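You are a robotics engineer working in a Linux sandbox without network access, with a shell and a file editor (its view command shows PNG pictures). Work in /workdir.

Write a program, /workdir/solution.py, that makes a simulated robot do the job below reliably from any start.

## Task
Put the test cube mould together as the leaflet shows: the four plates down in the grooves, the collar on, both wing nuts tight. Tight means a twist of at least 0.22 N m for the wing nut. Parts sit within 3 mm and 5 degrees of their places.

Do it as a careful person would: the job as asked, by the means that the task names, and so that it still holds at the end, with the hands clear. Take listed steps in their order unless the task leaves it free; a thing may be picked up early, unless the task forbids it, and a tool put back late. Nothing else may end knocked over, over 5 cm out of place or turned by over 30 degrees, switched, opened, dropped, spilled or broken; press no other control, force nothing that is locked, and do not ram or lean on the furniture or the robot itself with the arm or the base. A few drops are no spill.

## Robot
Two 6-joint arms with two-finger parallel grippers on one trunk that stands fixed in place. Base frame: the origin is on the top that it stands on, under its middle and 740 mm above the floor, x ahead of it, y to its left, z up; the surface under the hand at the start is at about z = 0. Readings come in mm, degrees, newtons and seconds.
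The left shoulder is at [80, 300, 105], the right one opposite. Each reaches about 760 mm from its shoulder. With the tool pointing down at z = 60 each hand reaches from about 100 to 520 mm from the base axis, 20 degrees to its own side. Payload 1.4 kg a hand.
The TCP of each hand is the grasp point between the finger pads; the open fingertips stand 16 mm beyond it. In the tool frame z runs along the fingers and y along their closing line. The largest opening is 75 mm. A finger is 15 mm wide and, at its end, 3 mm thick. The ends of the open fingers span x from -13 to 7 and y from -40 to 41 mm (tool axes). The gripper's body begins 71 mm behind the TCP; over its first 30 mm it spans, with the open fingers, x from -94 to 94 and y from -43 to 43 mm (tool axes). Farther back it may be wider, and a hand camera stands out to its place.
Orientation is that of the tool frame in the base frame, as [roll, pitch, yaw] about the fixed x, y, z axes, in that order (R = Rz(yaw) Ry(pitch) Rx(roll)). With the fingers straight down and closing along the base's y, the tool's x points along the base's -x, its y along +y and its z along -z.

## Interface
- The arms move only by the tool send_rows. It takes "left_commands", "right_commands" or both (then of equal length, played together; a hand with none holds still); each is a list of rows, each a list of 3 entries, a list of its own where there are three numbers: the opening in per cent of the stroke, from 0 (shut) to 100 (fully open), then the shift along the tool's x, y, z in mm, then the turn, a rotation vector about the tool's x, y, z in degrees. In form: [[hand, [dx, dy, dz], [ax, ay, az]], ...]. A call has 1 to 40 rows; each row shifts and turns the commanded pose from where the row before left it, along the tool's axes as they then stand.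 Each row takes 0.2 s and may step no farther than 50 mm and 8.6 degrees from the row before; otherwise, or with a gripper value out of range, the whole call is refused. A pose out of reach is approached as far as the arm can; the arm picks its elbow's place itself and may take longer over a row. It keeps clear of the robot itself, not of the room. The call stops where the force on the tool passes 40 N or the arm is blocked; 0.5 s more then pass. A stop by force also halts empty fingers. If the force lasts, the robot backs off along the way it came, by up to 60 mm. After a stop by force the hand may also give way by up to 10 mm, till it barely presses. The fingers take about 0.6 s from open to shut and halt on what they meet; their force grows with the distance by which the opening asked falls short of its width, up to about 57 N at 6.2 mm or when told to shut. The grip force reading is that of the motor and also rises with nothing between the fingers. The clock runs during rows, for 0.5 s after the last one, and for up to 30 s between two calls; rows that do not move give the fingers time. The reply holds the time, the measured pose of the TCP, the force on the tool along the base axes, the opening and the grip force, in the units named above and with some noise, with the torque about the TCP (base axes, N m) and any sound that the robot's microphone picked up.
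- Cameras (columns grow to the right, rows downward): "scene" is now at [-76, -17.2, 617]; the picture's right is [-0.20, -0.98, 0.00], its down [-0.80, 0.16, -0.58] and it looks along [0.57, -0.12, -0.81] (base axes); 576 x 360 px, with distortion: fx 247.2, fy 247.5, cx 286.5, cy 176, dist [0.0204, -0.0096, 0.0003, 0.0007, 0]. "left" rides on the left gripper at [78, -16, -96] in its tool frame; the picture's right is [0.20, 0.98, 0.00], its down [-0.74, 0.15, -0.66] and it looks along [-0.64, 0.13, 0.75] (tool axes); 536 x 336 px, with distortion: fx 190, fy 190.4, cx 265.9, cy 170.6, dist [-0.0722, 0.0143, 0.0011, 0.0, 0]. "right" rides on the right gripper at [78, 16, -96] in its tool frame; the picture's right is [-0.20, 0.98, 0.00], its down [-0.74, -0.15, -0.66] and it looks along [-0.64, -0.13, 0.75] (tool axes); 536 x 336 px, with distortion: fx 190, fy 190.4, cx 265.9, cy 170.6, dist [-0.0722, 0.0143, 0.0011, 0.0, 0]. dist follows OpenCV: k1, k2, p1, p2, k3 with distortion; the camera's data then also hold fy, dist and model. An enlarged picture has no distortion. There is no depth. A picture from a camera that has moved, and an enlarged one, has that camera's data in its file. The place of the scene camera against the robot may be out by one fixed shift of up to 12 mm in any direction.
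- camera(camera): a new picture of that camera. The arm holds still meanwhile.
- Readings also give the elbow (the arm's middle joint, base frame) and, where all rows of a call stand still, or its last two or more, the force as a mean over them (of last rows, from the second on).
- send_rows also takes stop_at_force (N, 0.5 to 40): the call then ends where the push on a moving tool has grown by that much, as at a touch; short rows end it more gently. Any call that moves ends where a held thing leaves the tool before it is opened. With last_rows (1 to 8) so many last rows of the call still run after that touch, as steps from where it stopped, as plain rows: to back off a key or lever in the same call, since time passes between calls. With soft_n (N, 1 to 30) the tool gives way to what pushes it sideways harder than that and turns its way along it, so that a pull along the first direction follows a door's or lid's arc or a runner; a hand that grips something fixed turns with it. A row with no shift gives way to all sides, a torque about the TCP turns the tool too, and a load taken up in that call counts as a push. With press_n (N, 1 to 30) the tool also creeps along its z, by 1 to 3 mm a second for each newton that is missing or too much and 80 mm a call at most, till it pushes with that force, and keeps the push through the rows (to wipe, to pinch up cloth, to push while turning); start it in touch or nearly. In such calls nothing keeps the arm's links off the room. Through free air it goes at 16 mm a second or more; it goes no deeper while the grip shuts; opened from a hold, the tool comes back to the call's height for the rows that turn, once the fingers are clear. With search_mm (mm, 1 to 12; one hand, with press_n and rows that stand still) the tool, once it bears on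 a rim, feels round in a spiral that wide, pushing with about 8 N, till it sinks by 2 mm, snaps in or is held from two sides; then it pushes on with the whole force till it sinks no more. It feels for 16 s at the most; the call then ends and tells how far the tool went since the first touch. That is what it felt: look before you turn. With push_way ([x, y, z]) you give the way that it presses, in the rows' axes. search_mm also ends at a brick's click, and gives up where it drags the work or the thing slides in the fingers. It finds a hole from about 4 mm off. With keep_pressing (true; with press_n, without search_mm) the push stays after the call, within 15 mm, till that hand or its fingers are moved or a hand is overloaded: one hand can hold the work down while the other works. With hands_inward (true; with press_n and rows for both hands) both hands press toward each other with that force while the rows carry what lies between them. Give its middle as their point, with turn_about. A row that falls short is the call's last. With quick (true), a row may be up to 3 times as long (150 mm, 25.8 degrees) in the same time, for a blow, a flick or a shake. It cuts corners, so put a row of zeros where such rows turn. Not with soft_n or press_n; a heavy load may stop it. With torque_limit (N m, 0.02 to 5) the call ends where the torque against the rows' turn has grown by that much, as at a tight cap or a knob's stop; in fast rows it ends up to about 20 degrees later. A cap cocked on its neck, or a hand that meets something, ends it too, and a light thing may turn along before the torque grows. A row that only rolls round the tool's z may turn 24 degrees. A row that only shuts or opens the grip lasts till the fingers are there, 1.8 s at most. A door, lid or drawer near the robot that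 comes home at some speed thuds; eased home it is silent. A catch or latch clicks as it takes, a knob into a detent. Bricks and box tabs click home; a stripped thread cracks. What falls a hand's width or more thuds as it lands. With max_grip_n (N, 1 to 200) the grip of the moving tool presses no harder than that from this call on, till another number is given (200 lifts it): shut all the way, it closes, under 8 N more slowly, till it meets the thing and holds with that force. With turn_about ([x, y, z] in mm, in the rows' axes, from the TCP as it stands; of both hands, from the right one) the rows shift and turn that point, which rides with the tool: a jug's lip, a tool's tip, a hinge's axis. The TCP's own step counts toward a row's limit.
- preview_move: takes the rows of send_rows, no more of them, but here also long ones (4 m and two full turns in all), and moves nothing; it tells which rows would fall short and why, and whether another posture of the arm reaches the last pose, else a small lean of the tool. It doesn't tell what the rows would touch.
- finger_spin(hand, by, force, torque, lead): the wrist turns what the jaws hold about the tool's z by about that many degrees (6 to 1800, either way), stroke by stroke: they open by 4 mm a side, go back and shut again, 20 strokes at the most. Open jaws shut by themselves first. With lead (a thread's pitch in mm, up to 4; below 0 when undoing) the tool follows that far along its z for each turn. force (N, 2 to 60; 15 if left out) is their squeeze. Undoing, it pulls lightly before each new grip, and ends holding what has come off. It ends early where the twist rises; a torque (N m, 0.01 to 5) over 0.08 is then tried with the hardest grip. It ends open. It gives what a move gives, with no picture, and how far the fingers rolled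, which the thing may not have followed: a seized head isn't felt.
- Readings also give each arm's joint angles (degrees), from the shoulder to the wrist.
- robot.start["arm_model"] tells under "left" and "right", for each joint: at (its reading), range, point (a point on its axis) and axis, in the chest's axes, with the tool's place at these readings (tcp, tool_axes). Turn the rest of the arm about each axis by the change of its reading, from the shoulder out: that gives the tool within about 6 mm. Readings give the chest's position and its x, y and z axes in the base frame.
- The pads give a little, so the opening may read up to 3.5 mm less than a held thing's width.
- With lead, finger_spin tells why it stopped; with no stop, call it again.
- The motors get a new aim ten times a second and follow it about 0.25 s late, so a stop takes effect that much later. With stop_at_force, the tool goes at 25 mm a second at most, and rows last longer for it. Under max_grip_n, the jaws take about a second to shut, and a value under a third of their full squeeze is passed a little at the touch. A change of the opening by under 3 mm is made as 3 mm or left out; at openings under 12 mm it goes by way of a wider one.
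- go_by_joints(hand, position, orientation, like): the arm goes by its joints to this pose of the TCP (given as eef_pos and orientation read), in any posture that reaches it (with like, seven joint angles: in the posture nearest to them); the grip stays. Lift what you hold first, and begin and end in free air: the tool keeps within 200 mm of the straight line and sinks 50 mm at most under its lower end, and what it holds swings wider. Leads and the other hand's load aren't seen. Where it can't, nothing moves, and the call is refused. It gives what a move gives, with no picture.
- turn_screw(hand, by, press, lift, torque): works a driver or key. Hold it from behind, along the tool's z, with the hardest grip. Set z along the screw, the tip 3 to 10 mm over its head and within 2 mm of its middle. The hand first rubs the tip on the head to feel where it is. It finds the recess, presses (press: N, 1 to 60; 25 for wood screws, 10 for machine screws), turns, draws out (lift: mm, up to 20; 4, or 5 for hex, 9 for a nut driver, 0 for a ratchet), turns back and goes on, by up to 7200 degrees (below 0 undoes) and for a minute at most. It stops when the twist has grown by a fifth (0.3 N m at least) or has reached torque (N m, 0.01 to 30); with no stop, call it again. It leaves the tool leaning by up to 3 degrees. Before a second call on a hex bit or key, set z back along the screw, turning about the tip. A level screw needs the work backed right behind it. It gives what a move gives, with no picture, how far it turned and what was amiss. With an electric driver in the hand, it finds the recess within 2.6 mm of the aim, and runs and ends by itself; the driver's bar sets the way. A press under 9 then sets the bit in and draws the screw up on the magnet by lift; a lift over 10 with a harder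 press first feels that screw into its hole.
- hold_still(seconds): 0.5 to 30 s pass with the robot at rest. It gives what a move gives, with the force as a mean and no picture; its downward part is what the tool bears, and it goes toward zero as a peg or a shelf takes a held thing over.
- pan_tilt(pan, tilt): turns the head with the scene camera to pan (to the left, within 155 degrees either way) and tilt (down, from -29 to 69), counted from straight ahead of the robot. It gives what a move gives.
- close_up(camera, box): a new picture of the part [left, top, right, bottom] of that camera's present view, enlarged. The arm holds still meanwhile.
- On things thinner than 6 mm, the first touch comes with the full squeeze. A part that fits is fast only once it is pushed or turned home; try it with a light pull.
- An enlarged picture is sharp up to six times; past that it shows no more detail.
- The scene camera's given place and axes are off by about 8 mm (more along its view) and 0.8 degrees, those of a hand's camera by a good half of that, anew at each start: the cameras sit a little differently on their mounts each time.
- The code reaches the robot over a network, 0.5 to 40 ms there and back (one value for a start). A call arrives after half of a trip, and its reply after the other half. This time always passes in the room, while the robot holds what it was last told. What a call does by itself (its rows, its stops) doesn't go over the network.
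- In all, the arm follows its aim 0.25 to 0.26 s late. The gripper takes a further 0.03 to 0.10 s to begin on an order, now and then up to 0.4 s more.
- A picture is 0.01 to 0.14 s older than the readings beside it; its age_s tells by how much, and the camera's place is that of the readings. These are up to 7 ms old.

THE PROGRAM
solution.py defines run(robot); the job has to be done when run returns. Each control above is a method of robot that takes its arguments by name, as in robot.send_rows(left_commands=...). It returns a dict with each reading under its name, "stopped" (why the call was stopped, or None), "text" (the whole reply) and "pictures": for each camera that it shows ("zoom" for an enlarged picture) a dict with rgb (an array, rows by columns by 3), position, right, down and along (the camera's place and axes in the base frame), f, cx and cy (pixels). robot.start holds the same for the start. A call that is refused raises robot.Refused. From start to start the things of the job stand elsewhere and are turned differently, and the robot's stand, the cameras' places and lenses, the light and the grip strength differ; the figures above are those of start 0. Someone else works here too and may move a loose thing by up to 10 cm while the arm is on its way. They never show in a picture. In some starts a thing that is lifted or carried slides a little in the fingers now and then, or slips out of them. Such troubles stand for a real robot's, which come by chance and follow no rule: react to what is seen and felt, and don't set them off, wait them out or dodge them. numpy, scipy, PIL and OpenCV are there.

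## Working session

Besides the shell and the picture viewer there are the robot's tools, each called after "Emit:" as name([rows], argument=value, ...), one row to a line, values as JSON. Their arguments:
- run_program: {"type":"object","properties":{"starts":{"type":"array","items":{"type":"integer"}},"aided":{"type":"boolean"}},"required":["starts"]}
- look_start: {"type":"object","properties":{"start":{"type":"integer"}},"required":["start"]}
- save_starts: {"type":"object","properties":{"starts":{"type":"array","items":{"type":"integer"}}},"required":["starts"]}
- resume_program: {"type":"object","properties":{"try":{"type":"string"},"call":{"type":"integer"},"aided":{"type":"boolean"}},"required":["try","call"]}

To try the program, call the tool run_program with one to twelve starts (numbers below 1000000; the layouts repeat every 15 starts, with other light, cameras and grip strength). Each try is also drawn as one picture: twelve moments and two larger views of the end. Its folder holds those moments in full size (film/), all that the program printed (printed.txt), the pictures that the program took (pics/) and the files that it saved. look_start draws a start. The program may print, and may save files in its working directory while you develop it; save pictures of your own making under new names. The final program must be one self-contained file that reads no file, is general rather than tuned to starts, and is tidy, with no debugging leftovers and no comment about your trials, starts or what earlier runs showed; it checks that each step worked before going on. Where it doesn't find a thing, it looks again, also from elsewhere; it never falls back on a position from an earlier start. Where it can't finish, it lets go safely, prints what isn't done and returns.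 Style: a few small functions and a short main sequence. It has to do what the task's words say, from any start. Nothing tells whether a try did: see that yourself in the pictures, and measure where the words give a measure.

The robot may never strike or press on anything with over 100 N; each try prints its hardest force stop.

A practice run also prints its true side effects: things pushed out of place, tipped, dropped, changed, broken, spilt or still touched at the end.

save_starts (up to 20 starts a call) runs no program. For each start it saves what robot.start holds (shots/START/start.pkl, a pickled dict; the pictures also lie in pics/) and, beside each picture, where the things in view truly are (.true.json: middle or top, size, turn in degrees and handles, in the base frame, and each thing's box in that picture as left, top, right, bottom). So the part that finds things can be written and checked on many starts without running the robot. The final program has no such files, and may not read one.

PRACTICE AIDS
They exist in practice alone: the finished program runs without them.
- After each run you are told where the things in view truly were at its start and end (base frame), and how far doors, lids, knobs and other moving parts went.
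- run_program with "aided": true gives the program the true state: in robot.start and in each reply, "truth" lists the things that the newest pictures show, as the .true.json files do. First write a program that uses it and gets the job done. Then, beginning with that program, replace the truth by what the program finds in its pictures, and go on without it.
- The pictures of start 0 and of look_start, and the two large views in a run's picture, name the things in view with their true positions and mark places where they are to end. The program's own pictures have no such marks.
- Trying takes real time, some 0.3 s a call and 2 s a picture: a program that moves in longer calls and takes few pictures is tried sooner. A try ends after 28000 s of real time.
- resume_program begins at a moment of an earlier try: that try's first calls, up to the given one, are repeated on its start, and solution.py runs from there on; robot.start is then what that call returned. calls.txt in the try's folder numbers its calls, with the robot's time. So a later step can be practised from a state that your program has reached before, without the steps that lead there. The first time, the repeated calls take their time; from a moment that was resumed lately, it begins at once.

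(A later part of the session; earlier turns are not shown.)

```bash
cd /workdir && cat src/p3_vision*
```

```text
# ---------------------------------------------------------------- vision

TRUST = 2.  # how much an edge point of unit weight tells, per square pixel


def doubt(surprise):
    """What a fit's score loses for lying off the guess by so many squared standard deviations."""
    return .03 * np.log1p(surprise / 10)


class View:
    """An undistorted picture, its camera's pose, and the robot's (shape, pose) pairs, the camera's own hand first."""

    def __init__(self, picture, T, own=()):
        self.rgb, self.T, self.own = picture['rgb'], T, list(own)
        self.f, self.centre = picture['f'], np.array([picture['cx'], picture['cy']])
        self.size = np.array(self.rgb.shape[1::-1])
        self.smooth = cv2.GaussianBlur(np.float32(self.rgb), (0, 0), .7)
        self.tone = np.log(self.smooth + 15) @ np.float32([[.3, 1.2, -.9], [.4, 0, 1.8], [.3, -1.2, -.9]])  # light, warm, green

    def project(self, points):
        X = (points - self.T[:3, 3]) @ self.T[:3, :3]
        return X[..., :2] / np.maximum(X[..., 2:], 1) * self.f + self.centre

    def beneath(self, pixel, z):
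        """The point at height z, or the points at these heights, that a pixel shows."""
        ray = self.T[:3, :3] @ np.r_[(pixel - self.centre) / self.f, 1]
        return self.T[:3, 3] + np.multiply.outer((z - self.T[2, 3]) / min(ray[2], -.01), ray)

    def indices(self, points):
        """The rows and columns in which points show; the border stands for what is out of sight."""
        u, v = np.moveaxis(np.clip(self.project(points) + .5, 0, self.size - 1).astype(int), -1, 0)
        return v, u

    def frames(self, pixels):
        return ((pixels > 3) & (pixels < self.size - 4)).all(-1)

    def sample(self, image, pixels, border=cv2.BORDER_REPLICATE):
        return cv2.remap(image, np.float32(pixels), None, cv2.INTER_LINEAR, borderMode=border)

    @cached_property
    def edges(self):
        """How clearly each pixel lies on an edge, for eight directions."""
        gx, gy = (cv2.Sobel(self.tone, cv2.CV_32F, *d, scale=.25) for d in ((1, 0), (0, 1)))
        xx, yy, xy = (cv2.GaussianBlur((a * b).sum(2), (0, 0), .7) for a, b in ((gx, gx), (gy, gy), (gx, gy)))
        power, angle = np.hypot(xx - yy, 2 * xy), np.arctan2(2 * xy, xx - yy)
        maps = []
        for way in np.arange(8) * np.pi / 8:
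            sides = [cv2.warpAffine(power, np.array([(1, 0, s * np.cos(way)), (0, 1, s * np.sin(way))]), power.shape[::-1]) for s in (-1, 1)]
            maps.append((power >= np.maximum(*sides)) * power / (power + .01) * np.maximum(np.cos(angle - 2 * way), 0)**2)
        return np.float32(maps)

    def edge_maps(self, blur):
        """How near each pixel is to an edge, for eight directions; the border stands for what is out of sight."""
        maps = self.edges.copy()
        for step in range(2 * blur):
            around = cv2.getStructuringElement((cv2.MORPH_CROSS, cv2.MORPH_RECT)[step % 2], (3, 3))
            maps = np.maximum(maps, np.array([cv2.dilate(m, around) for m in maps]) * (1 - .6 / (blur + 1)))
        maps[:, [0, -1]] = maps[:, :, [0, -1]] = .25
        return maps

    @cached_property
    def blind(self):
        return self.cover(self.own[:1], 14) | self.cover(self.own[1:], 3)

    def outline(self, corners):
        """The mask of the pixels that a convex solid covers."""
        mask, ahead = np.zeros(self.rgb.shape[:2], np.uint8), corners[(corners - self.T[:3, 3]) @ self.T[:3, 2] > 5]
        return cv2.fillConvexPoly(mask, cv2.convexHull(np.int32(self.project(ahead).clip(-9e3, 9e3))), 1) if len(ahead) > 2 else mask

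    def cover(self, placed, grow=0):
        """The mask of the pixels that (shape, pose) pairs cover."""
        mask = sum((self.outline(apply(T, s.reshape(-1, 3))) for shape, T in placed for s in shape.solids), np.zeros(self.rgb.shape[:2]))
        return cv2.dilate(mask, np.ones((2 * grow + 1,) * 2)) > 0

    def depths(self, placed):
        """How far ahead of the camera the nearest of the (shape, pose) pairs is, in each pixel."""
        depths = np.full(self.rgb.shape[:2], 1e9)
        for shape, T in placed:
            eye = inv(T) @ self.T
            for solid, planes in zip(shape.solids, np.split(shape.planes, shape.first[1:])):
                v, u = np.nonzero(self.outline(apply(T, solid.reshape(-1, 3))))
                rays = level((np.c_[u, v] - self.centre) / self.f, 1) @ eye[:3, :3].T
                entries = (planes @ eye[:, 3]) / np.maximum(-rays @ planes[:, :3].T, 1e-9)
                depths[v, u] = np.minimum(depths[v, u], entries.max(1))
        return depths


def unhidden(points, eye, placed):
    shows = np.ones(len(points), bool)
    for shape, T in placed:
        shows[shows] = ~shape.hides(apply(inv(T), points[shows]), apply(inv(T), eye), .8)
    return shows


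def seen_edges(view, shape, T, others):
    """The indices of the shape's edge points that show in the view."""
    k = shape.visible(apply(inv(T), view.T[:3, 3]))
    k = k[view.frames(view.project(apply(T, shape.points[k])))]
    return k[unhidden(apply(T, shape.points[k]), view.T[:3, 3], view.own + others)]


def edge_pixels(view, shape, T, k):
    """Edge points in space and in the picture, the edges' normals in the picture, and the points' weights.

    The weights keep the long edges of a part from drowning out the short ones.
    """
    points = apply(T, shape.points[k])
    pixels = view.project(points)
    along = view.project(points + shape.tangents[k] @ T[:3, :3].T) - pixels
    lengths = np.minimum(norm(along, axis=1), 6)
    return points, pixels, unit(along)[:, ::-1] * (1, -1), lengths / np.sqrt(np.bincount(shape.edge[k], lengths)[shape.edge[k]] + 8)


def edge_offsets(view, pixels, normals, reach):
    """How far along each normal the likeliest edge of the picture lies, and how clear it is (0 to 1)."""
    steps = np.arange(-int(2 * reach) - 4, int(2 * reach) + 5)
    lines = pixels[:, None] + steps[:, None] * normals[:, None]
    along = normals[:, None, ::-1] * (1, -1)
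    profiles = [np.mean([view.sample(image, lines + a * along) for a in (-3, -1.5, 0, 1.5, 3)], 0) for image in (view.smooth, view.tone)]
    slope, contrast = (norm(profile[:, 2:] - profile[:, :-2], axis=2) for profile in profiles)
    before, peak, after, contrast = slope[:, :-2], slope[:, 1:-1], slope[:, 2:], contrast[:, 1:-1]
    at = steps[2:-2] + np.clip((before - after) / (2 * (before - 2 * peak + after) - 1e-9), -.5, .5)
    clear = contrast**2 / (contrast**2 + .12**2) * ((peak >= before) & (peak > after))
    best = np.arange(len(pixels)), (clear * np.sqrt(contrast) * np.exp(-.5 * (at / reach)**2)).argmax(1)
    return at[best], clear[best]


class Fit:
    """A shape's pose, moved from a start till its edges lie on those of the views.

    The pose is drawn toward guess, whose covariance is spread (a step as in nudge, about the
    shape's middle). score is the share of the edges that were found, extent how much edge shows.
    """

    def __init__(self, views, shape, others, start, guess, spread, reaches=(3, 2, 1.5, 1.5)):
        self.T, self.guess, self.score, self.extent, self.surprise = start, guess, 0., 0., 0.
        prior, about = inv(spread), apply(guess, shape.middle)
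        for i, reach in enumerate(reaches):
            if i % 2 == 0:
                seen = [(view, k) for view in views for k in [seen_edges(view, shape, self.T, others)] if len(k) > 5]
            if not seen:
                return
            drift = difference(self.T, guess, about)
            J, shares, offsets, clear = map(np.concatenate, zip(*(self.measure(view, shape, k, about + drift[:3], reach) for view, k in seen)))
            step = np.zeros(6)
            for scale in (reach, .6 * reach, .5 * reach):
                weights = TRUST * shares * clear / (1 + ((offsets - J @ step) / scale)**2)**2
                self.information = J.T @ (J * weights[:, None])
                step = np.linalg.solve(self.information + prior, J.T @ (weights * offsets) - prior @ drift)
            self.T = nudge(self.T, step, about + drift[:3])
        self.drift = drift + step
        self.surprise = self.drift @ prior @ self.drift
        self.score = np.average(clear * np.exp(-.5 * ((offsets - J @ step) / 1.3)**2), weights=shares)
        self.extent = shares.sum()

    def measure(self, view, shape, k, about, reach):
        points, pixels, normals, shares = edge_pixels(view, shape, self.T, k)
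        X = (points - view.T[:3, 3]) @ view.T[:3, :3]
        gain = np.c_[normals, -(normals * X[:, :2]).sum(1) / X[:, 2]] * (view.f / X[:, 2:]) @ view.T[:3, :3].T
        return (np.c_[gain, np.radians(np.cross(points - about, gain))], shares, *edge_offsets(view, pixels, normals, reach))


def search(view, shape, others, start, guess, spread):
    """Poses around the start in which the shape lies well on the picture's edges, by differential evolution."""
    chance, about = np.random.default_rng(0), apply(start, shape.middle)
    drift, prior = difference(start, guess, apply(guess, shape.middle)), inv(spread)
    steps = chance.multivariate_normal(np.zeros(6), spread, 3000) * chance.uniform(.1, 2.8, (3000, 1))
    T = start
    for blur, count in ((6, 300), (3, 200), (1, 100)):
        k = seen_edges(view, shape, T, others)
        if len(k) < 10:
            return []
        _, _, normals, shares = edge_pixels(view, shape, T, k)
        picks = np.searchsorted(np.cumsum(shares), (np.arange(200) + .5) / 200 * shares.sum())
        ways = np.round(np.arctan2(normals[picks, 1], normals[picks, 0]) * 8 / np.pi).astype(int) % 8
        points, maps = apply(start, shape.points[k[picks]]) - about, view.edge_maps(blur)

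        def merits(steps):
            turned = points @ Rotation.from_rotvec(-steps[:, 3:], degrees=True).as_matrix()
            v, u = view.indices(turned + (about + steps[:, None, :3]))
            return maps[ways, v, u].mean(1) - doubt((((steps + drift) @ prior) * (steps + drift)).sum(1))

        steps = steps[np.argsort(-merits(steps))[:count]]
        scores = merits(steps)
        for _ in range(20):
            a, b = steps[chance.integers(count, size=(2, count))]
            trials = steps + (a - b) * chance.uniform(.3, 1, (count, 1))**2
            trial_scores = merits(trials)
            steps, scores = np.where((trial_scores > scores)[:, None], trials, steps), np.maximum(scores, trial_scores)
        T = nudge(start, steps[scores.argmax()], about)
    found = []
    for step in steps[np.argsort(-scores)]:
        T = nudge(start, step, about)
        pixels = view.project(apply(T, shape.points[k[picks]]))
        if all(np.abs(pixels - other).max() > 4 for _, other in found):
            found.append((T, pixels))
    return [T for T, _ in found[:5]]


def best_fit(view, shape, others, guesses, spread, hints=()):
    """The best fit of a shape near any of the guesses, or near the hints where there are any."""
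    fits = [Fit([view], shape, others, T, guess, spread) for guess in guesses for start in hints or [guess]
            for T in [start] + search(view, shape, others, start, guess, spread)]
    most = max(fit.extent for fit in fits) + 1
    return max(fits, key=lambda fit: (fit.score - .15) * fit.extent / most - doubt(fit.surprise))


class Testimony:
    """What one view says about where a fallen part lies.

    likeness runs from -1 to 1 as a pixel looks like the part; taken marks where a known thing would look so too.
    """

    def __init__(self, view, likeness, taken, others):
        edges = view.edge_maps(int(view.f / 90) + 1) - .3
        likeness, self.edges = (np.where(taken, np.minimum(image, 0), image) for image in (likeness, edges))
        self.view, self.likeness = view, cv2.GaussianBlur(likeness, (0, 0), 2)
        self.depths = np.where(view.blind, 0, view.depths(others))
        self.depths[[0, -1]] = self.depths[:, [0, -1]] = 0

    def merits(self, shape, T):
        """How well the shape's faces and edges, in each of these poses, agree with the view."""
        view, eyes, k = self.view, apply(inv(T), [self.view.T[:3, 3]]), np.flatnonzero(shape.sharp)[::shape.sharp.sum() // 140 + 1]

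        def shown(points):
            v, u = view.indices(points)
            return v, u, (points - view.T[:3, 3]) @ view.T[:3, 2] < self.depths[v, u] + 4

        v, u, shows = shown(apply(T, shape.skin[0]))
        faces = (shows * self.likeness[v, u] * np.maximum((unit(eyes - shape.skin[0]) * shape.skin[1]).sum(2), 0)).mean(1)
        points = apply(T, shape.points[k])
        v, u, shows = shown(points)
        along = view.project(apply(T, shape.points[k] + shape.tangents[k])) - view.project(points)
        ways = np.round(np.arctan2(-along[..., 0], along[..., 1]) * 8 / np.pi).astype(int) % 8
        shows &= (((eyes - shape.points[k]) * shape.normals[:, None, k]).sum(3) > 0).any(0)
        return 2 * faces + (shows * self.edges[ways, v, u]).mean(1)


class Inquest:
    """Finds how a fallen part lies near one of the centres, from several testimonies and from what it could rest on."""

    def __init__(self, testimonies, shape, others, centres):
        self.testimonies, self.shape, self.others, self.centres = testimonies, shape, others, centres
        self.chance, self.size = np.random.default_rng(0), np.ptp(shape.corners[:, 0])
        self.above = View({'rgb': np.zeros((500, 500, 3)), 'f': 1e5, 'cx': 250, 'cy': 250}, shift(*centres[0, :2], 1e5) @ turn(x=180))
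        ground = np.maximum(1e5 - self.above.depths(others), 0)
        self.grounds = np.array([change(ground, np.ones((5, 5))) for change in (cv2.erode, cv2.dilate)])

    def gaps(self, T):
        """How high the part's points are above what lies beneath, with that taken a little narrower and a little wider."""
        points = apply(T, np.r_[self.shape.sample(100), self.shape.skin[0][:50]])
        v, u = self.above.indices(points)
        return points[..., 2] - self.grounds[:, v, u]

    def merits(self, T):
        sunk, aloft = self.gaps(T)
        unlikely = (-sunk - 1).clip(0, 8).mean(1) / 4 + (aloft.min(1) - 1).clip(0, 10) / 60
        return np.mean([testimony.merits(self.shape, T) for testimony in self.testimonies], 0) - unlikely

    def shaken(self, T, by):
        steps = self.chance.normal(size=(len(T), 6)) * by * self.chance.random((len(T), 1)) * (self.chance.random((len(T), 6)) < .6)
        turns = Rotation.from_rotvec(steps[:, 3:] * 2 / (self.size + 40)) * Rotation.from_matrix(T[:, :3, :3])
        return poses(apply(T, [self.shape.middle])[:, 0] + steps[:, :3], turns) @ pose(-self.shape.middle)

    def guesses(self, count=8000):
        """Drops the part at random and shakes the best of those poses into better ones."""
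        chance = self.chance
        square = facing_anywhere(chance, count) * Rotation.create_group('O')[chance.integers(24, size=count)]
        places = chance.choice(self.centres, count) + chance.normal(size=(count, 3)) * (4 + self.size / 8)
        T = self.shaken(poses(places, square) @ pose(-self.shape.middle), 25)
        T[:, 2, 3] -= self.gaps(T).min(2)[chance.integers(2, size=count), np.arange(count)]
        scores = np.concatenate([self.merits(part) for part in np.split(T, 20)])
        for kept, steps, by in ((300, 25, 14), (80, 60, 7), (20, 60, 3)):
            T, scores = (a[np.argsort(-scores)[:kept]] for a in (T, scores))
            for _ in range(steps):
                trials = self.shaken(T, by)
                trial_scores = self.merits(trials)
                T, scores = np.where((trial_scores > scores)[:, None, None], trials, T), np.maximum(scores, trial_scores)
        return T

    def ranked(self, starts, tilt):
        """The fits from these poses, which may tilt by so much, as (merit, fit) pairs with the best first."""
        views, spread = [testimony.view for testimony in self.testimonies], spread_of((4, 4, 4, tilt, tilt, 8))
        fits = [Fit(views, self.shape, self.others, T, T, spread, (9, 6, 4, 3, 2, 2)) for T in starts]
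        edges = np.array([(fit.score - .3) * fit.extent for fit in fits]) / max(fit.extent + 1 for fit in fits)
        return sorted(zip(self.merits(np.array([fit.T for fit in fits])) + edges, fits), key=lambda pair: -pair[0])

    def verdict(self):
        """The best (merit, fit) pair; the part is rather taken to lie square than askew."""
        middle = self.shape.middle
        flips = [pose(middle) @ turn(*axis) @ pose(-middle) for axis in 180 * np.eye(4, 3)]
        starts = [fit.T @ flip for _, fit in self.ranked(self.guesses(), 8)[:3] for flip in flips]
        askew, square = self.ranked(starts, 8)[0], self.ranked([levelled(T, apply(T, middle)) for T in starts], .1)[0]
        return askew if askew[0] > square[0] + .05 else square


def colours(view, wood):
    """How much each pixel looks like each material (0 to 1), judged against the tone of the wood."""
    light, warm, green = np.moveaxis(view.tone - np.float32(wood), 2, 0)

    def ramp(value, zero, one):
        return np.clip((value - zero) / (one - zero), 0, 1)

    grey = ramp(warm, -.15, -.4) * ramp(green, .4, .25)
    paper = ramp(np.abs(light - .4), .3, .15) * ramp(np.abs(warm + .37), .22, .12) * ramp(np.abs(green), .22, .14)
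    painted, brass = ramp(green, .25, .5), ramp(warm, .2, .45) * ramp(light, -.9, -.3)
    return {'metal': grey * ramp(light, -.8, -.4), 'green': painted, 'brass': brass, 'any': np.max([grey, painted, brass], 0),
            'paper': cv2.morphologyEx(paper, cv2.MORPH_CLOSE, np.ones((15, 15)))}


def wood_tone(view):
    """The tone of the bench top, or None where too little of it shows."""
    light, warm, green = np.moveaxis(view.tone, 2, 0)
    woody = (warm > .33) & (warm < .9) & (np.abs(green - .1) < .15) & (light > 4.4)
    return np.median(view.tone[woody], 0) if woody.mean() > .05 else None


def grid(xs, ys, zs):
    return np.stack(np.meshgrid(xs, ys, zs), -1).reshape(-1, 3).astype(float)


class Pattern:
    """How a part in one resting pose shows: points that have its colour, and points around that have not."""

    def __init__(self, colour, inside, outside, cell, rest=np.eye(4)):
        self.colour, self.cell, self.rest = colour, cell, rest
        self.marks = ((inside, 1 / len(inside)), (outside, -1.6 / len(outside)))
        self.pad = int(norm(outside[:, :2], axis=1).max() / cell) + 2
        span = 180 if np.allclose(inside[:, :2].mean(0), 0, atol=.5) else 360
        self.yaws = np.arange(0, span, np.clip(np.degrees(1.2 / self.pad), 3, 15))

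    @classmethod
    def of(cls, colour, shape, z, cell, gap, rest=np.eye(4)):
        """The pattern of the shape's outline from above, taken to lie at height z."""
        half = np.abs(apply(rest, shape.points)[:, :2]).max(0)
        points = grid(*(np.arange(-n, n + 1) * cell for n in (half + gap) // cell + 2), [z])
        below, eye = apply(inv(rest), points - (0, 0, 99)), apply(inv(rest), (0, 0, 1e5))
        solid, near, far = (shape.hides(below, eye, margin) for margin in (0, gap, gap + cell))
        inside, outside = points[solid], points[far & ~near]
        return cls(colour, inside[::len(inside) // 100 + 1], outside[::len(outside) // 100 + 1], cell, rest)

    def spot(self, view, image, centre, reach, least=.3):
        """Where on the bench, within reach of centre, the pattern shows: (score, pose) pairs."""
        count = int(reach / self.cell) + self.pad
        ticks = np.arange(-count, count + 1) * self.cell
        ground = np.stack(np.meshgrid(ticks + centre[0], ticks + centre[1], [0]), -1)[:, :, 0]
        image = np.float32(np.where(view.blind, 0, image - .15))
        layers = [(points[points[:, 2] == z], view.sample(image * weight, view.project(ground + (0, 0, z)), cv2.BORDER_CONSTANT))
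                  for points, weight in self.marks for z in np.unique(points[:, 2])]
        size = len(ticks) - 2 * self.pad
        best, best_yaw = np.full((size, size), -1, np.float32), np.zeros((size, size))
        for yaw in self.yaws:
            score = np.full((size, size), -.1, np.float32)
            for points, layer in layers:
                for u, v in np.round(apply(turn(z=yaw), points)[:, :2] / self.cell).astype(int) + self.pad:
                    score += layer[v:v + size, u:u + size]
            best_yaw[score > best], best = yaw, np.maximum(score, best)
        peaks = np.argwhere((best > least) & (best == cv2.dilate(best, np.ones((13, 13)))))
        return [(best[v, u], pose(ground[v + self.pad, u + self.pad]) @ turn(z=best_yaw[v, u]) @ self.rest) for v, u in peaks]
```

```bash
cd /workdir && cat src/p4_things* src/p5_arm*
```

```text
# ---------------------------------------------------------------- the things on the bench

TOUCH = np.array([1.5, 0, 12])  # the point between the pads that takes hold
HALF_TURN = turn(z=180)
NUT_SPAN = 39


class Grasp:
    """A hold on a part: the fingers come down the z of a frame and close along its y, leaning about that line.

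    T is the tool's pose in the part's frame; seats tells whether the part can be put in its place so.
    """

    def __init__(self, frame, lean, width, room, cost, seats):
        self.T = frame @ turn(y=180 + lean) @ pose(-TOUCH)
        self.width, self.opening, self.cost, self.seats = width, min(width + room, 75), cost + abs(lean) / 30, seats


def grasps(frame, leans, width, room, cost=0., seats=False, offset=lambda lean: shift()):
    """Grasps both ways round; offset moves the frame for each lean."""
    return [Grasp(frame @ way @ offset(lean), lean, width, room, cost, seats) for way in (np.eye(4), HALF_TURN) for lean in leans]


def shallow(lean):
    """Keeps the lowest corner of a leaning finger at the same depth."""
    return shift(z=abs(lean) / 12)


def between_sides(lean):
    """Keeps the slanting back of a finger off the mould's side."""
    return shift(-(lean + 26) / 6, 0, max(lean, 0) / 5)


LEANS = (0, -13, 13, -26, 26, -39)
WING_TIPS, HUB = shift(z=17) @ turn(z=90), shift(z=9)


def side_grasps():
    """By its faces from the top, and for one that has fallen over, across its height."""
    across = [shift(x, 0, 25) @ turn(x=roll) @ shift(z=1.5) for x in (-22, 22) for roll in (-90, 90)]
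    return grasps(shift(z=29), LEANS, 9, 22, 0, True) + [g for T in across for g in grasps(T, (0, -21, 21), 50, 14, 1, offset=shallow)]


def plate_grasps():
    """By its faces from the top, and for one that has fallen, by its faces or edges from all round."""
    found, middle = grasps(shift(z=37), LEANS, 6, 18, 0, True, between_sides), shift(z=25)
    for angle in (-90, 90, 180):
        found += grasps(middle @ turn(y=angle) @ shift(z=13), (0, -26, 26), 6, 16, 1)
    for width, T in ((55, middle @ turn(z=90)), (50, middle @ turn(x=90) @ turn(y=90))):
        for angle in (0, 180):
            found += grasps(T @ turn(y=angle) @ shift(z=15), (0, -26, 26), width, 11, 2)
            found += grasps(T @ turn(y=angle + 90) @ shift(z=2), (0, -21, 21, -42, 42), width, 11, 1, offset=shallow)
    return found


class Kind:
    """What the parts of one sort have in common.

    count is how many have to be found, depth how far the fingers reach down them, wobble how far
    from level they may seem to rest, and rests the poses in which they may be set down.
    """

    def __init__(self, name, count, colour, shape, pattern, holds=(), depth=0, wobble=.2, rests=(np.eye(4),)):
        self.name, self.count, self.colour, self.shape, self.pattern = name, count, colour, shape, pattern
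        self.grasps, self.depth, self.wobble, self.rests = holds, depth, wobble, np.array(rests)
        self.length = np.ptp(shape.corners[:, 0])


def slope(xs, zs):
    return grid(xs, [0], zs) @ np.array([(1, 0, 0), (0, 1, 0), (0, 150 / 265, 1)]) - (0, 96, 0)


def make_kinds():
    base, side, collar, nut = base_shape(), side_shape(), collar_shape(), nut_shape()
    along, across, page = np.linspace(-90, 90, 25), np.linspace(-24, 24, 7), (15, 90, 170, 250)
    return (
        Kind('base', 1, 'dark', base, Pattern.of('any', base, FLOOR, 6, 8)),
        Kind('side', 2, 'metal', side, Pattern('metal', grid(along, [-1.5, 1.5], [50]), grid(along, [-12, 12], [50]), 3), side_grasps(), 25),
        Kind('rack', 1, 'metal', joined([(PLATE_SHAPE, T) for T in RACK_SLOTS]), Pattern(
            'brass', grid([-66, -22, 22, 66], across, [36, 52]), np.r_[grid(along, [-50, 50], [44]), grid([-100, 100], across, [44])], 3)),
        Kind('plate', 0, 'brass', PLATE_SHAPE, None, plate_grasps(), 19, .6),
        Kind('collar', 1, 'green', collar, Pattern.of('green', collar, 18, 4, 8),
             grasps(shift(z=8), LEANS, 68, 7, 0, True) + [g for y in (-29.5, 29.5) for g in grasps(shift(0, y, 8), LEANS, 9, 22, 2)], 17),
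        Kind('nut', 2, 'metal', nut, Pattern.of('metal', nut, 8, 2.5, 5, shift(0, 12, 8) @ turn(x=90)),
             grasps(WING_TIPS, range(-130, 131, 13), NUT_SPAN, 13, 0, True) + grasps(HUB, LEANS, 16, 16, 1, True), 14, 2,
             [turn(x=tilt) for tilt in (0, 16, 28, 28, 90)]),
        Kind('leaflet', 1, 'paper', LEAFLET_SHAPE, Pattern('paper', slope(np.linspace(-195, 195, 14), page), np.r_[
            slope(np.linspace(-195, 195, 10), (-30, 290)), slope((-235, 235), page)], 10)))


BASE, SIDE, RACK, PLATE, COLLAR, NUT, LEAFLET = KINDS = make_kinds()


class Thing:
    def __init__(self, kind, T=np.eye(4)):
        self.kind, self.shape, self.T = kind, kind.shape, T
        self.sure, self.evidence = True, 0  # whether it is known which way round it stands, and how surely
        self.tries = np.zeros((2, len(kind.grasps)))  # for each arm and grasp
        self.place, self.stalls = None, 0  # for a nut on its stud: its pose against the mould, and how often running it stalled

    @property
    def middle(self):
        return apply(self.T, self.shape.middle)

    @property
    def level(self):
        """Its pose without a tilt that is small enough to be an error; for a nut that has rolled a little, with level wings."""
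        T, x = levelled(self.T, self.middle), self.T[:3, 0]
        if self.kind is NUT and abs(x[2]) < .5:
            return aligned(self.T, x, x * (1, 1, 0), self.middle)
        return T if norm(rotvec(inv(T) @ self.T)) < 3.5 else self.T

    def adjust(self, step):
        self.T = nudge(self.T, step, self.middle)

    def resting(self, across, yaw):
        """The covariance of its pose where it rests on something."""
        wobble = self.kind.wobble
        return spread_of((across, across, .3 + wobble / 4, wobble, wobble, yaw)) + spread_of((0, 0, 0, 0, 0, 6 * (self.kind is NUT)), self.T)


class Estimate:
    """A Kalman filter over the calibrations of the arms and the poses of the things."""
    UNMODELLED = spread_of((.25, .25, .4, .12, .12, .06))

    def __init__(self):
        self.spread, self.slots, self.postures = np.zeros((0, 0)), {}, {}

    def reset(self, member, spread, against=None):
        """Starts afresh on a member with this covariance, which may be one against another member."""
        if member not in self.slots:
            self.slots[member] = len(self.spread) + np.arange(len(spread))
            self.spread = np.pad(self.spread, (0, len(spread)))
        k = self.slots[member]
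        self.spread[k] = self.spread[self.slots[against]] if against else 0
        self.spread[:, k] = self.spread[:, self.slots[against]] if against else 0
        self.spread[np.ix_(k, k)] += spread

    def loosen(self, arm):
        k = self.slots[arm][12:]
        self.spread[k, k] += (3 * arm.LOCAL)**2

    def fade(self, arm):
        """Forgets the arm's local offsets as far as it has moved since it last looked."""
        q, k = arm.posture(), self.slots[arm][12:]
        kept = np.exp(-np.square((q - self.postures.get(arm, q)) / 45).sum())
        self.postures[arm] = q
        arm.calibration[12:] *= kept
        self.spread[k] *= kept
        self.spread[:, k] *= kept
        self.spread[k, k] += (1 - kept**2) * arm.LOCAL**2

    def expect(self, arm, thing):
        """How the pose in which the arm's camera sees the thing depends on the state, and its covariance."""
        H, eye = np.zeros((6, len(self.spread))), arm.eye()
        H[:, self.slots[thing]] = np.eye(6)
        for k, change in zip(self.slots[arm], .01 * np.eye(len(arm.calibration))):
            H[:, k] = difference(eye, arm.eye(change), thing.middle) / .01
        return H, H @ self.spread @ H.T + self.UNMODELLED

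    def absorb(self, arm, thing, fit):
        H, S = self.expect(arm, thing)
        gain = self.spread @ H.T @ inv(S)
        self.spread -= gain @ (S - inv(inv(S) + fit.information)) @ gain.T
        for member, k in self.slots.items():
            member.adjust(gain[k] @ fit.drift)


# ---------------------------------------------------------------- one arm

def camera_pose(picture):
    return pose(picture['position'], Rotation.from_matrix(np.c_[picture['right'], picture['down'], picture['along']]).as_matrix())


class Arm:
    """An arm with its gripper and camera. Postures and poses are the true ones, unless they are called read."""
    # The calibration: offsets of the six joints, sag of shoulder and elbow, tilt of the camera,
    # height of the stand, and further offsets of the joints that hold only near the present posture.
    LOCAL = np.array([.1, .1, .14, .17, .17, .17])
    UNCERTAINTY = np.r_[[2.5] * 6, .5, .5, .5, .5, .5, 2, LOCAL]
    FRICTION = np.array([.05, .2, .05, .3, .4, .5])  # how far each motor trails its aim
    PLAY = np.array([.16, .07, .03, .07, .12, .07])  # how far each link trails its motor

    def __init__(self, robot, hand):
        self.robot, self.hand, self.calibration, self.angles = robot, hand, np.zeros(18), np.zeros(6)
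        self.take(robot.start)
        self.lens = robot.start['pictures'][hand]
        self.mount, self.mount_error = inv(self.read_pose) @ camera_pose(self.lens), np.zeros(3)
        self.aim, self.in_step, self.opening = self.read_pose, False, 75
        self.bias, self.friction, self.way = np.zeros(6), self.FRICTION.copy(), np.zeros(6)
        self.held = self.grasp = self.hold = None  # the thing in the fingers, how it was taken, and its pose in the tool frame
        self.slipped = None  # the thing that has just left them

    def take(self, reply):
        position, orientation, self.joints, self.width = (
            reply[f'{self.hand}_{name}'] for name in ('eef_pos', 'orientation', 'joint angles', 'grip_width'))
        self.read(pose(position, Rotation.from_euler('xyz', orientation, degrees=True).as_matrix()))
        self.stopped = reply.get('stopped')

    def read(self, T):
        """Takes in a read pose of the tool. The links follow the motors only once their play is taken up."""
        self.read_pose, self.motors = T, inverse(self.hand, T)
        self.angles = self.angles.clip(self.motors - self.PLAY, self.motors + self.PLAY)

    def adjust(self, step):
        self.calibration += step

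    def offsets(self, q, change=0):
        c = self.calibration + change
        upper, fore = np.sin(np.radians([q[..., 1], q[..., 1] + q[..., 2] - 14]))
        return c[:6] + c[12:] + np.multiply.outer(c[6] * (upper + .7 * fore), np.eye(6)[1]) + np.multiply.outer(c[7] * fore, np.eye(6)[2])

    def posture(self, change=0):
        return self.angles + self.offsets(self.angles, change)

    def frames(self, q=None, change=0):
        return links(self.hand, self.posture(change) if q is None else q, (self.calibration + change)[11])

    def tool(self, q=None, change=0):
        return self.frames(q, change)[-1]

    def eye(self, change=0, q=None):
        tilt = pose(TOUCH) @ turn(*(self.calibration + change)[8:11]) @ pose(-TOUCH)
        return self.tool(q, change) @ tilt @ pose(self.mount_error) @ self.mount

    def solve(self, T):
        return inverse(self.hand, shift(z=-self.calibration[11]) @ T)

    def slack(self, q):
        """How far the postures are from the nearest joint limit or the stretched elbow; negative beyond."""
        read = q - self.offsets(q)
        return np.nan_to_num(np.minimum(np.minimum(read - LOW, HIGH - read).min(-1), (read[..., 2] - 28) / 3), nan=-99)

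    def shapes(self):
        frames = self.frames()
        return [(hand_shape(round(self.width)), frames[6]), (UPPER_ARM, frames[1]), (FOREARM, frames[2])]

    def send(self, aims, rest=2, **options):
        """Sends read poses as rows, then some rows of rest. Tells whether they all ran."""
        rows, last = [], self.aim
        for aim in list(aims) + list(aims[-1:] or [last]) * rest:
            move = difference(aim, last, last[:3, 3])
            shares = np.linspace(0, 1, int(max(norm(move[:3]) / 48, norm(move[3:]) / 8.4)) + 2)[1:]
            for via in [nudge(last, share * move, last[:3, 3]) for share in shares]:
                step, last = inv(last) @ via, via
                rows.append((via, [self.opening / .75, step[:3, 3].tolist(), rotvec(step).tolist()]))
        for k in range(0, len(rows), 40):
            vias, commands = zip(*rows[k:k + 40])
            reply = self.robot.send_rows(**{self.hand + '_commands': list(commands)}, **options)
            self.take(reply)
            fell_short = 'out of reach' in reply['text']
            self.aim = self.read_pose if self.stopped or fell_short else vias[-1]
            self.in_step &= not fell_short
            if self.held and (self.width < self.grasp.width / 2 or 'left the tool' in str(self.stopped)):
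                self.slipped, self.held = self.held, None
                raise Trouble(f'the {self.slipped.kind.name} slipped out of the fingers')
            if fell_short:
                raise Trouble(f'the {self.hand} arm fell short of its aim')
            if self.stopped:
                return False
        return True

    def get_in_step(self):
        """Makes the commanded pose, which the rows count from, a known one."""
        orientation = Rotation.from_matrix(self.aim[:3, :3]).as_euler('xyz', degrees=True)
        self.take(self.robot.go_by_joints(hand=self.hand, position=self.aim[:3, 3].tolist(), orientation=orientation.tolist(), like=self.joints))
        self.in_step = True

    def follow(self, postures, **options):
        """Goes through the postures, leading each joint by its friction and play."""
        last, aims = self.posture(), []
        for q in postures:
            moves = np.abs(q - last) > .03 + .25 * self.FRICTION
            way = np.where(moves, np.sign(q - last), self.way)
            self.angles = np.where(way == self.way, self.angles, last - self.offsets(last))
            self.way, last = way, np.where(moves, q, last)
            aim = q - self.offsets(q) + self.bias + way * (self.friction + self.PLAY)
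            aims.append(forward(self.hand, np.clip(aim, LOW + .2, HIGH - .2)))
        return self.send(aims, **options)

    def learn_lead(self, start, goal):
        """Takes what a move through free air fell short into the lead of the joints."""
        miss = np.clip(goal - self.posture(), -2, 2)
        self.bias += miss * np.where(np.abs(miss) > .5, .8, .5)
        if np.abs(goal - start).max() < 5:
            self.friction = np.clip(self.friction + .2 * miss.clip(-.4, .4) * self.way, 0, 1)

    def swing(self, corners):
        """Goes by straight joint moves from posture to posture."""
        if not self.in_step:
            self.get_in_step()
        start, postures = self.posture(), []
        for a, b in zip([start] + corners, corners):
            T = forward(self.hand, np.linspace(a, b, 11))
            count = max(norm(np.diff(T[:, :3, 3], axis=0), axis=1).sum() / 30, np.abs(b - a).sum() / 6)
            postures += list(np.linspace(a, b, int(count) + 2)[1:]) + [b]
        if not self.follow(postures):
            raise Trouble(f'the {self.hand} arm was stopped on its way')
        self.learn_lead(start, corners[-1])
        self.angles = (self.angles + self.motors) / 2  # the links run on a little

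    def line(self, T, step=6, **options):
        """Moves the tool straight to a pose, by so many mm or degrees a row. Tells whether it got there unstopped."""
        start = self.tool()
        touch = apply(start, TOUCH)
        move = difference(T, start, touch)
        shares = np.linspace(0, 1, int(max(norm(move[:3]), norm(move[3:])) / step) + 2)[1:]
        postures = self.solve(np.array([nudge(start, share * move, touch) for share in shares]))
        if self.slack(postures[-1]) < -1 or np.isnan(postures).any():
            raise Trouble(f'the {self.hand} arm cannot reach that far')
        return self.follow(postures, **options)

    def withdraw(self, T):
        """Moves the tool toward a pose, as nearly as the joints allow."""
        start = self.tool()
        postures = self.solve(np.array([pose(share * (T - start)[:3, 3]) @ start for share in np.linspace(0, 1, 7)]))
        self.follow(postures[~np.isnan(postures).any(1)])

    def miss(self, T):
        return difference(T, self.tool(), apply(T, TOUCH))

    def settle(self, T, within=.6, tries=5):
        """Brings the tool exactly to a pose in free air."""
        for _ in range(tries):
            start, miss = self.posture(), self.miss(T)
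            if norm(miss[:3]) < within and norm(miss[3:]) < within / 2:
                break
            if not self.line(T, stop_at_force=25) if norm(miss[:3]) > 8 else not self.line(T):
                raise Trouble(f'the {self.hand} hand met something')
            self.learn_lead(start, self.solve(T))

    def grip(self, opening):
        self.opening = opening
        self.send([], 3)

    def picture(self, points=None, margin=0):
        """A picture of the points with a margin in mm around them, or of all that the camera sees."""
        size = np.array(self.lens['rgb'].shape[1::-1])
        box = np.r_[0, 0, size]
        if points is not None:
            X = apply(inv(self.eye()), points)
            rays = X[:, :2] / np.maximum(X[:, 2:], 1)
            squared = np.minimum((rays**2).sum(1, keepdims=True), 3)
            k1, k2 = self.lens['dist'][:2]
            pixels = rays * (1 + k1 * squared + k2 * squared**2) * self.lens['f'] + (self.lens['cx'], self.lens['cy'])
            pixels, per_mm = pixels.clip(0, size), self.lens['f'] / max(X[:, 2].mean(), 50)
            half = (np.ptp(pixels, axis=0) / 2 + margin * per_mm) / size
            half = np.clip(max(*half, per_mm / 6), 1 / 12, .5) * size
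            centre = np.clip((pixels.min(0) + pixels.max(0)) / 2, half, size - half)
            box = np.r_[centre - half, centre + half]
        return self.robot.close_up(camera=self.hand, box=[int(round(b)) for b in box])['pictures']['zoom']

    def view(self, own, points=None, margin=0):
        picture = self.picture(points, margin)
        self.read(camera_pose(picture) @ inv(self.mount))
        return View(picture, self.eye(), own)

    def find_fingers(self):
        """Measures where the camera sits against the open fingers."""
        jaws = Shape([s for k, s in enumerate(finger_solids(self.width)) if k % 3 < 2], spacing=1)
        view = View(self.picture(apply(self.tool(), jaws.corners[jaws.corners[:, 2] > -20]), 8), self.mount)
        fit = best_fit(view, jaws, [], [np.eye(4)], spread_of((6, 6, 6, .2, .2, .2)))
        if fit.score > .2:
            self.mount_error = -fit.drift[:3]
        return fit.score > .2
```

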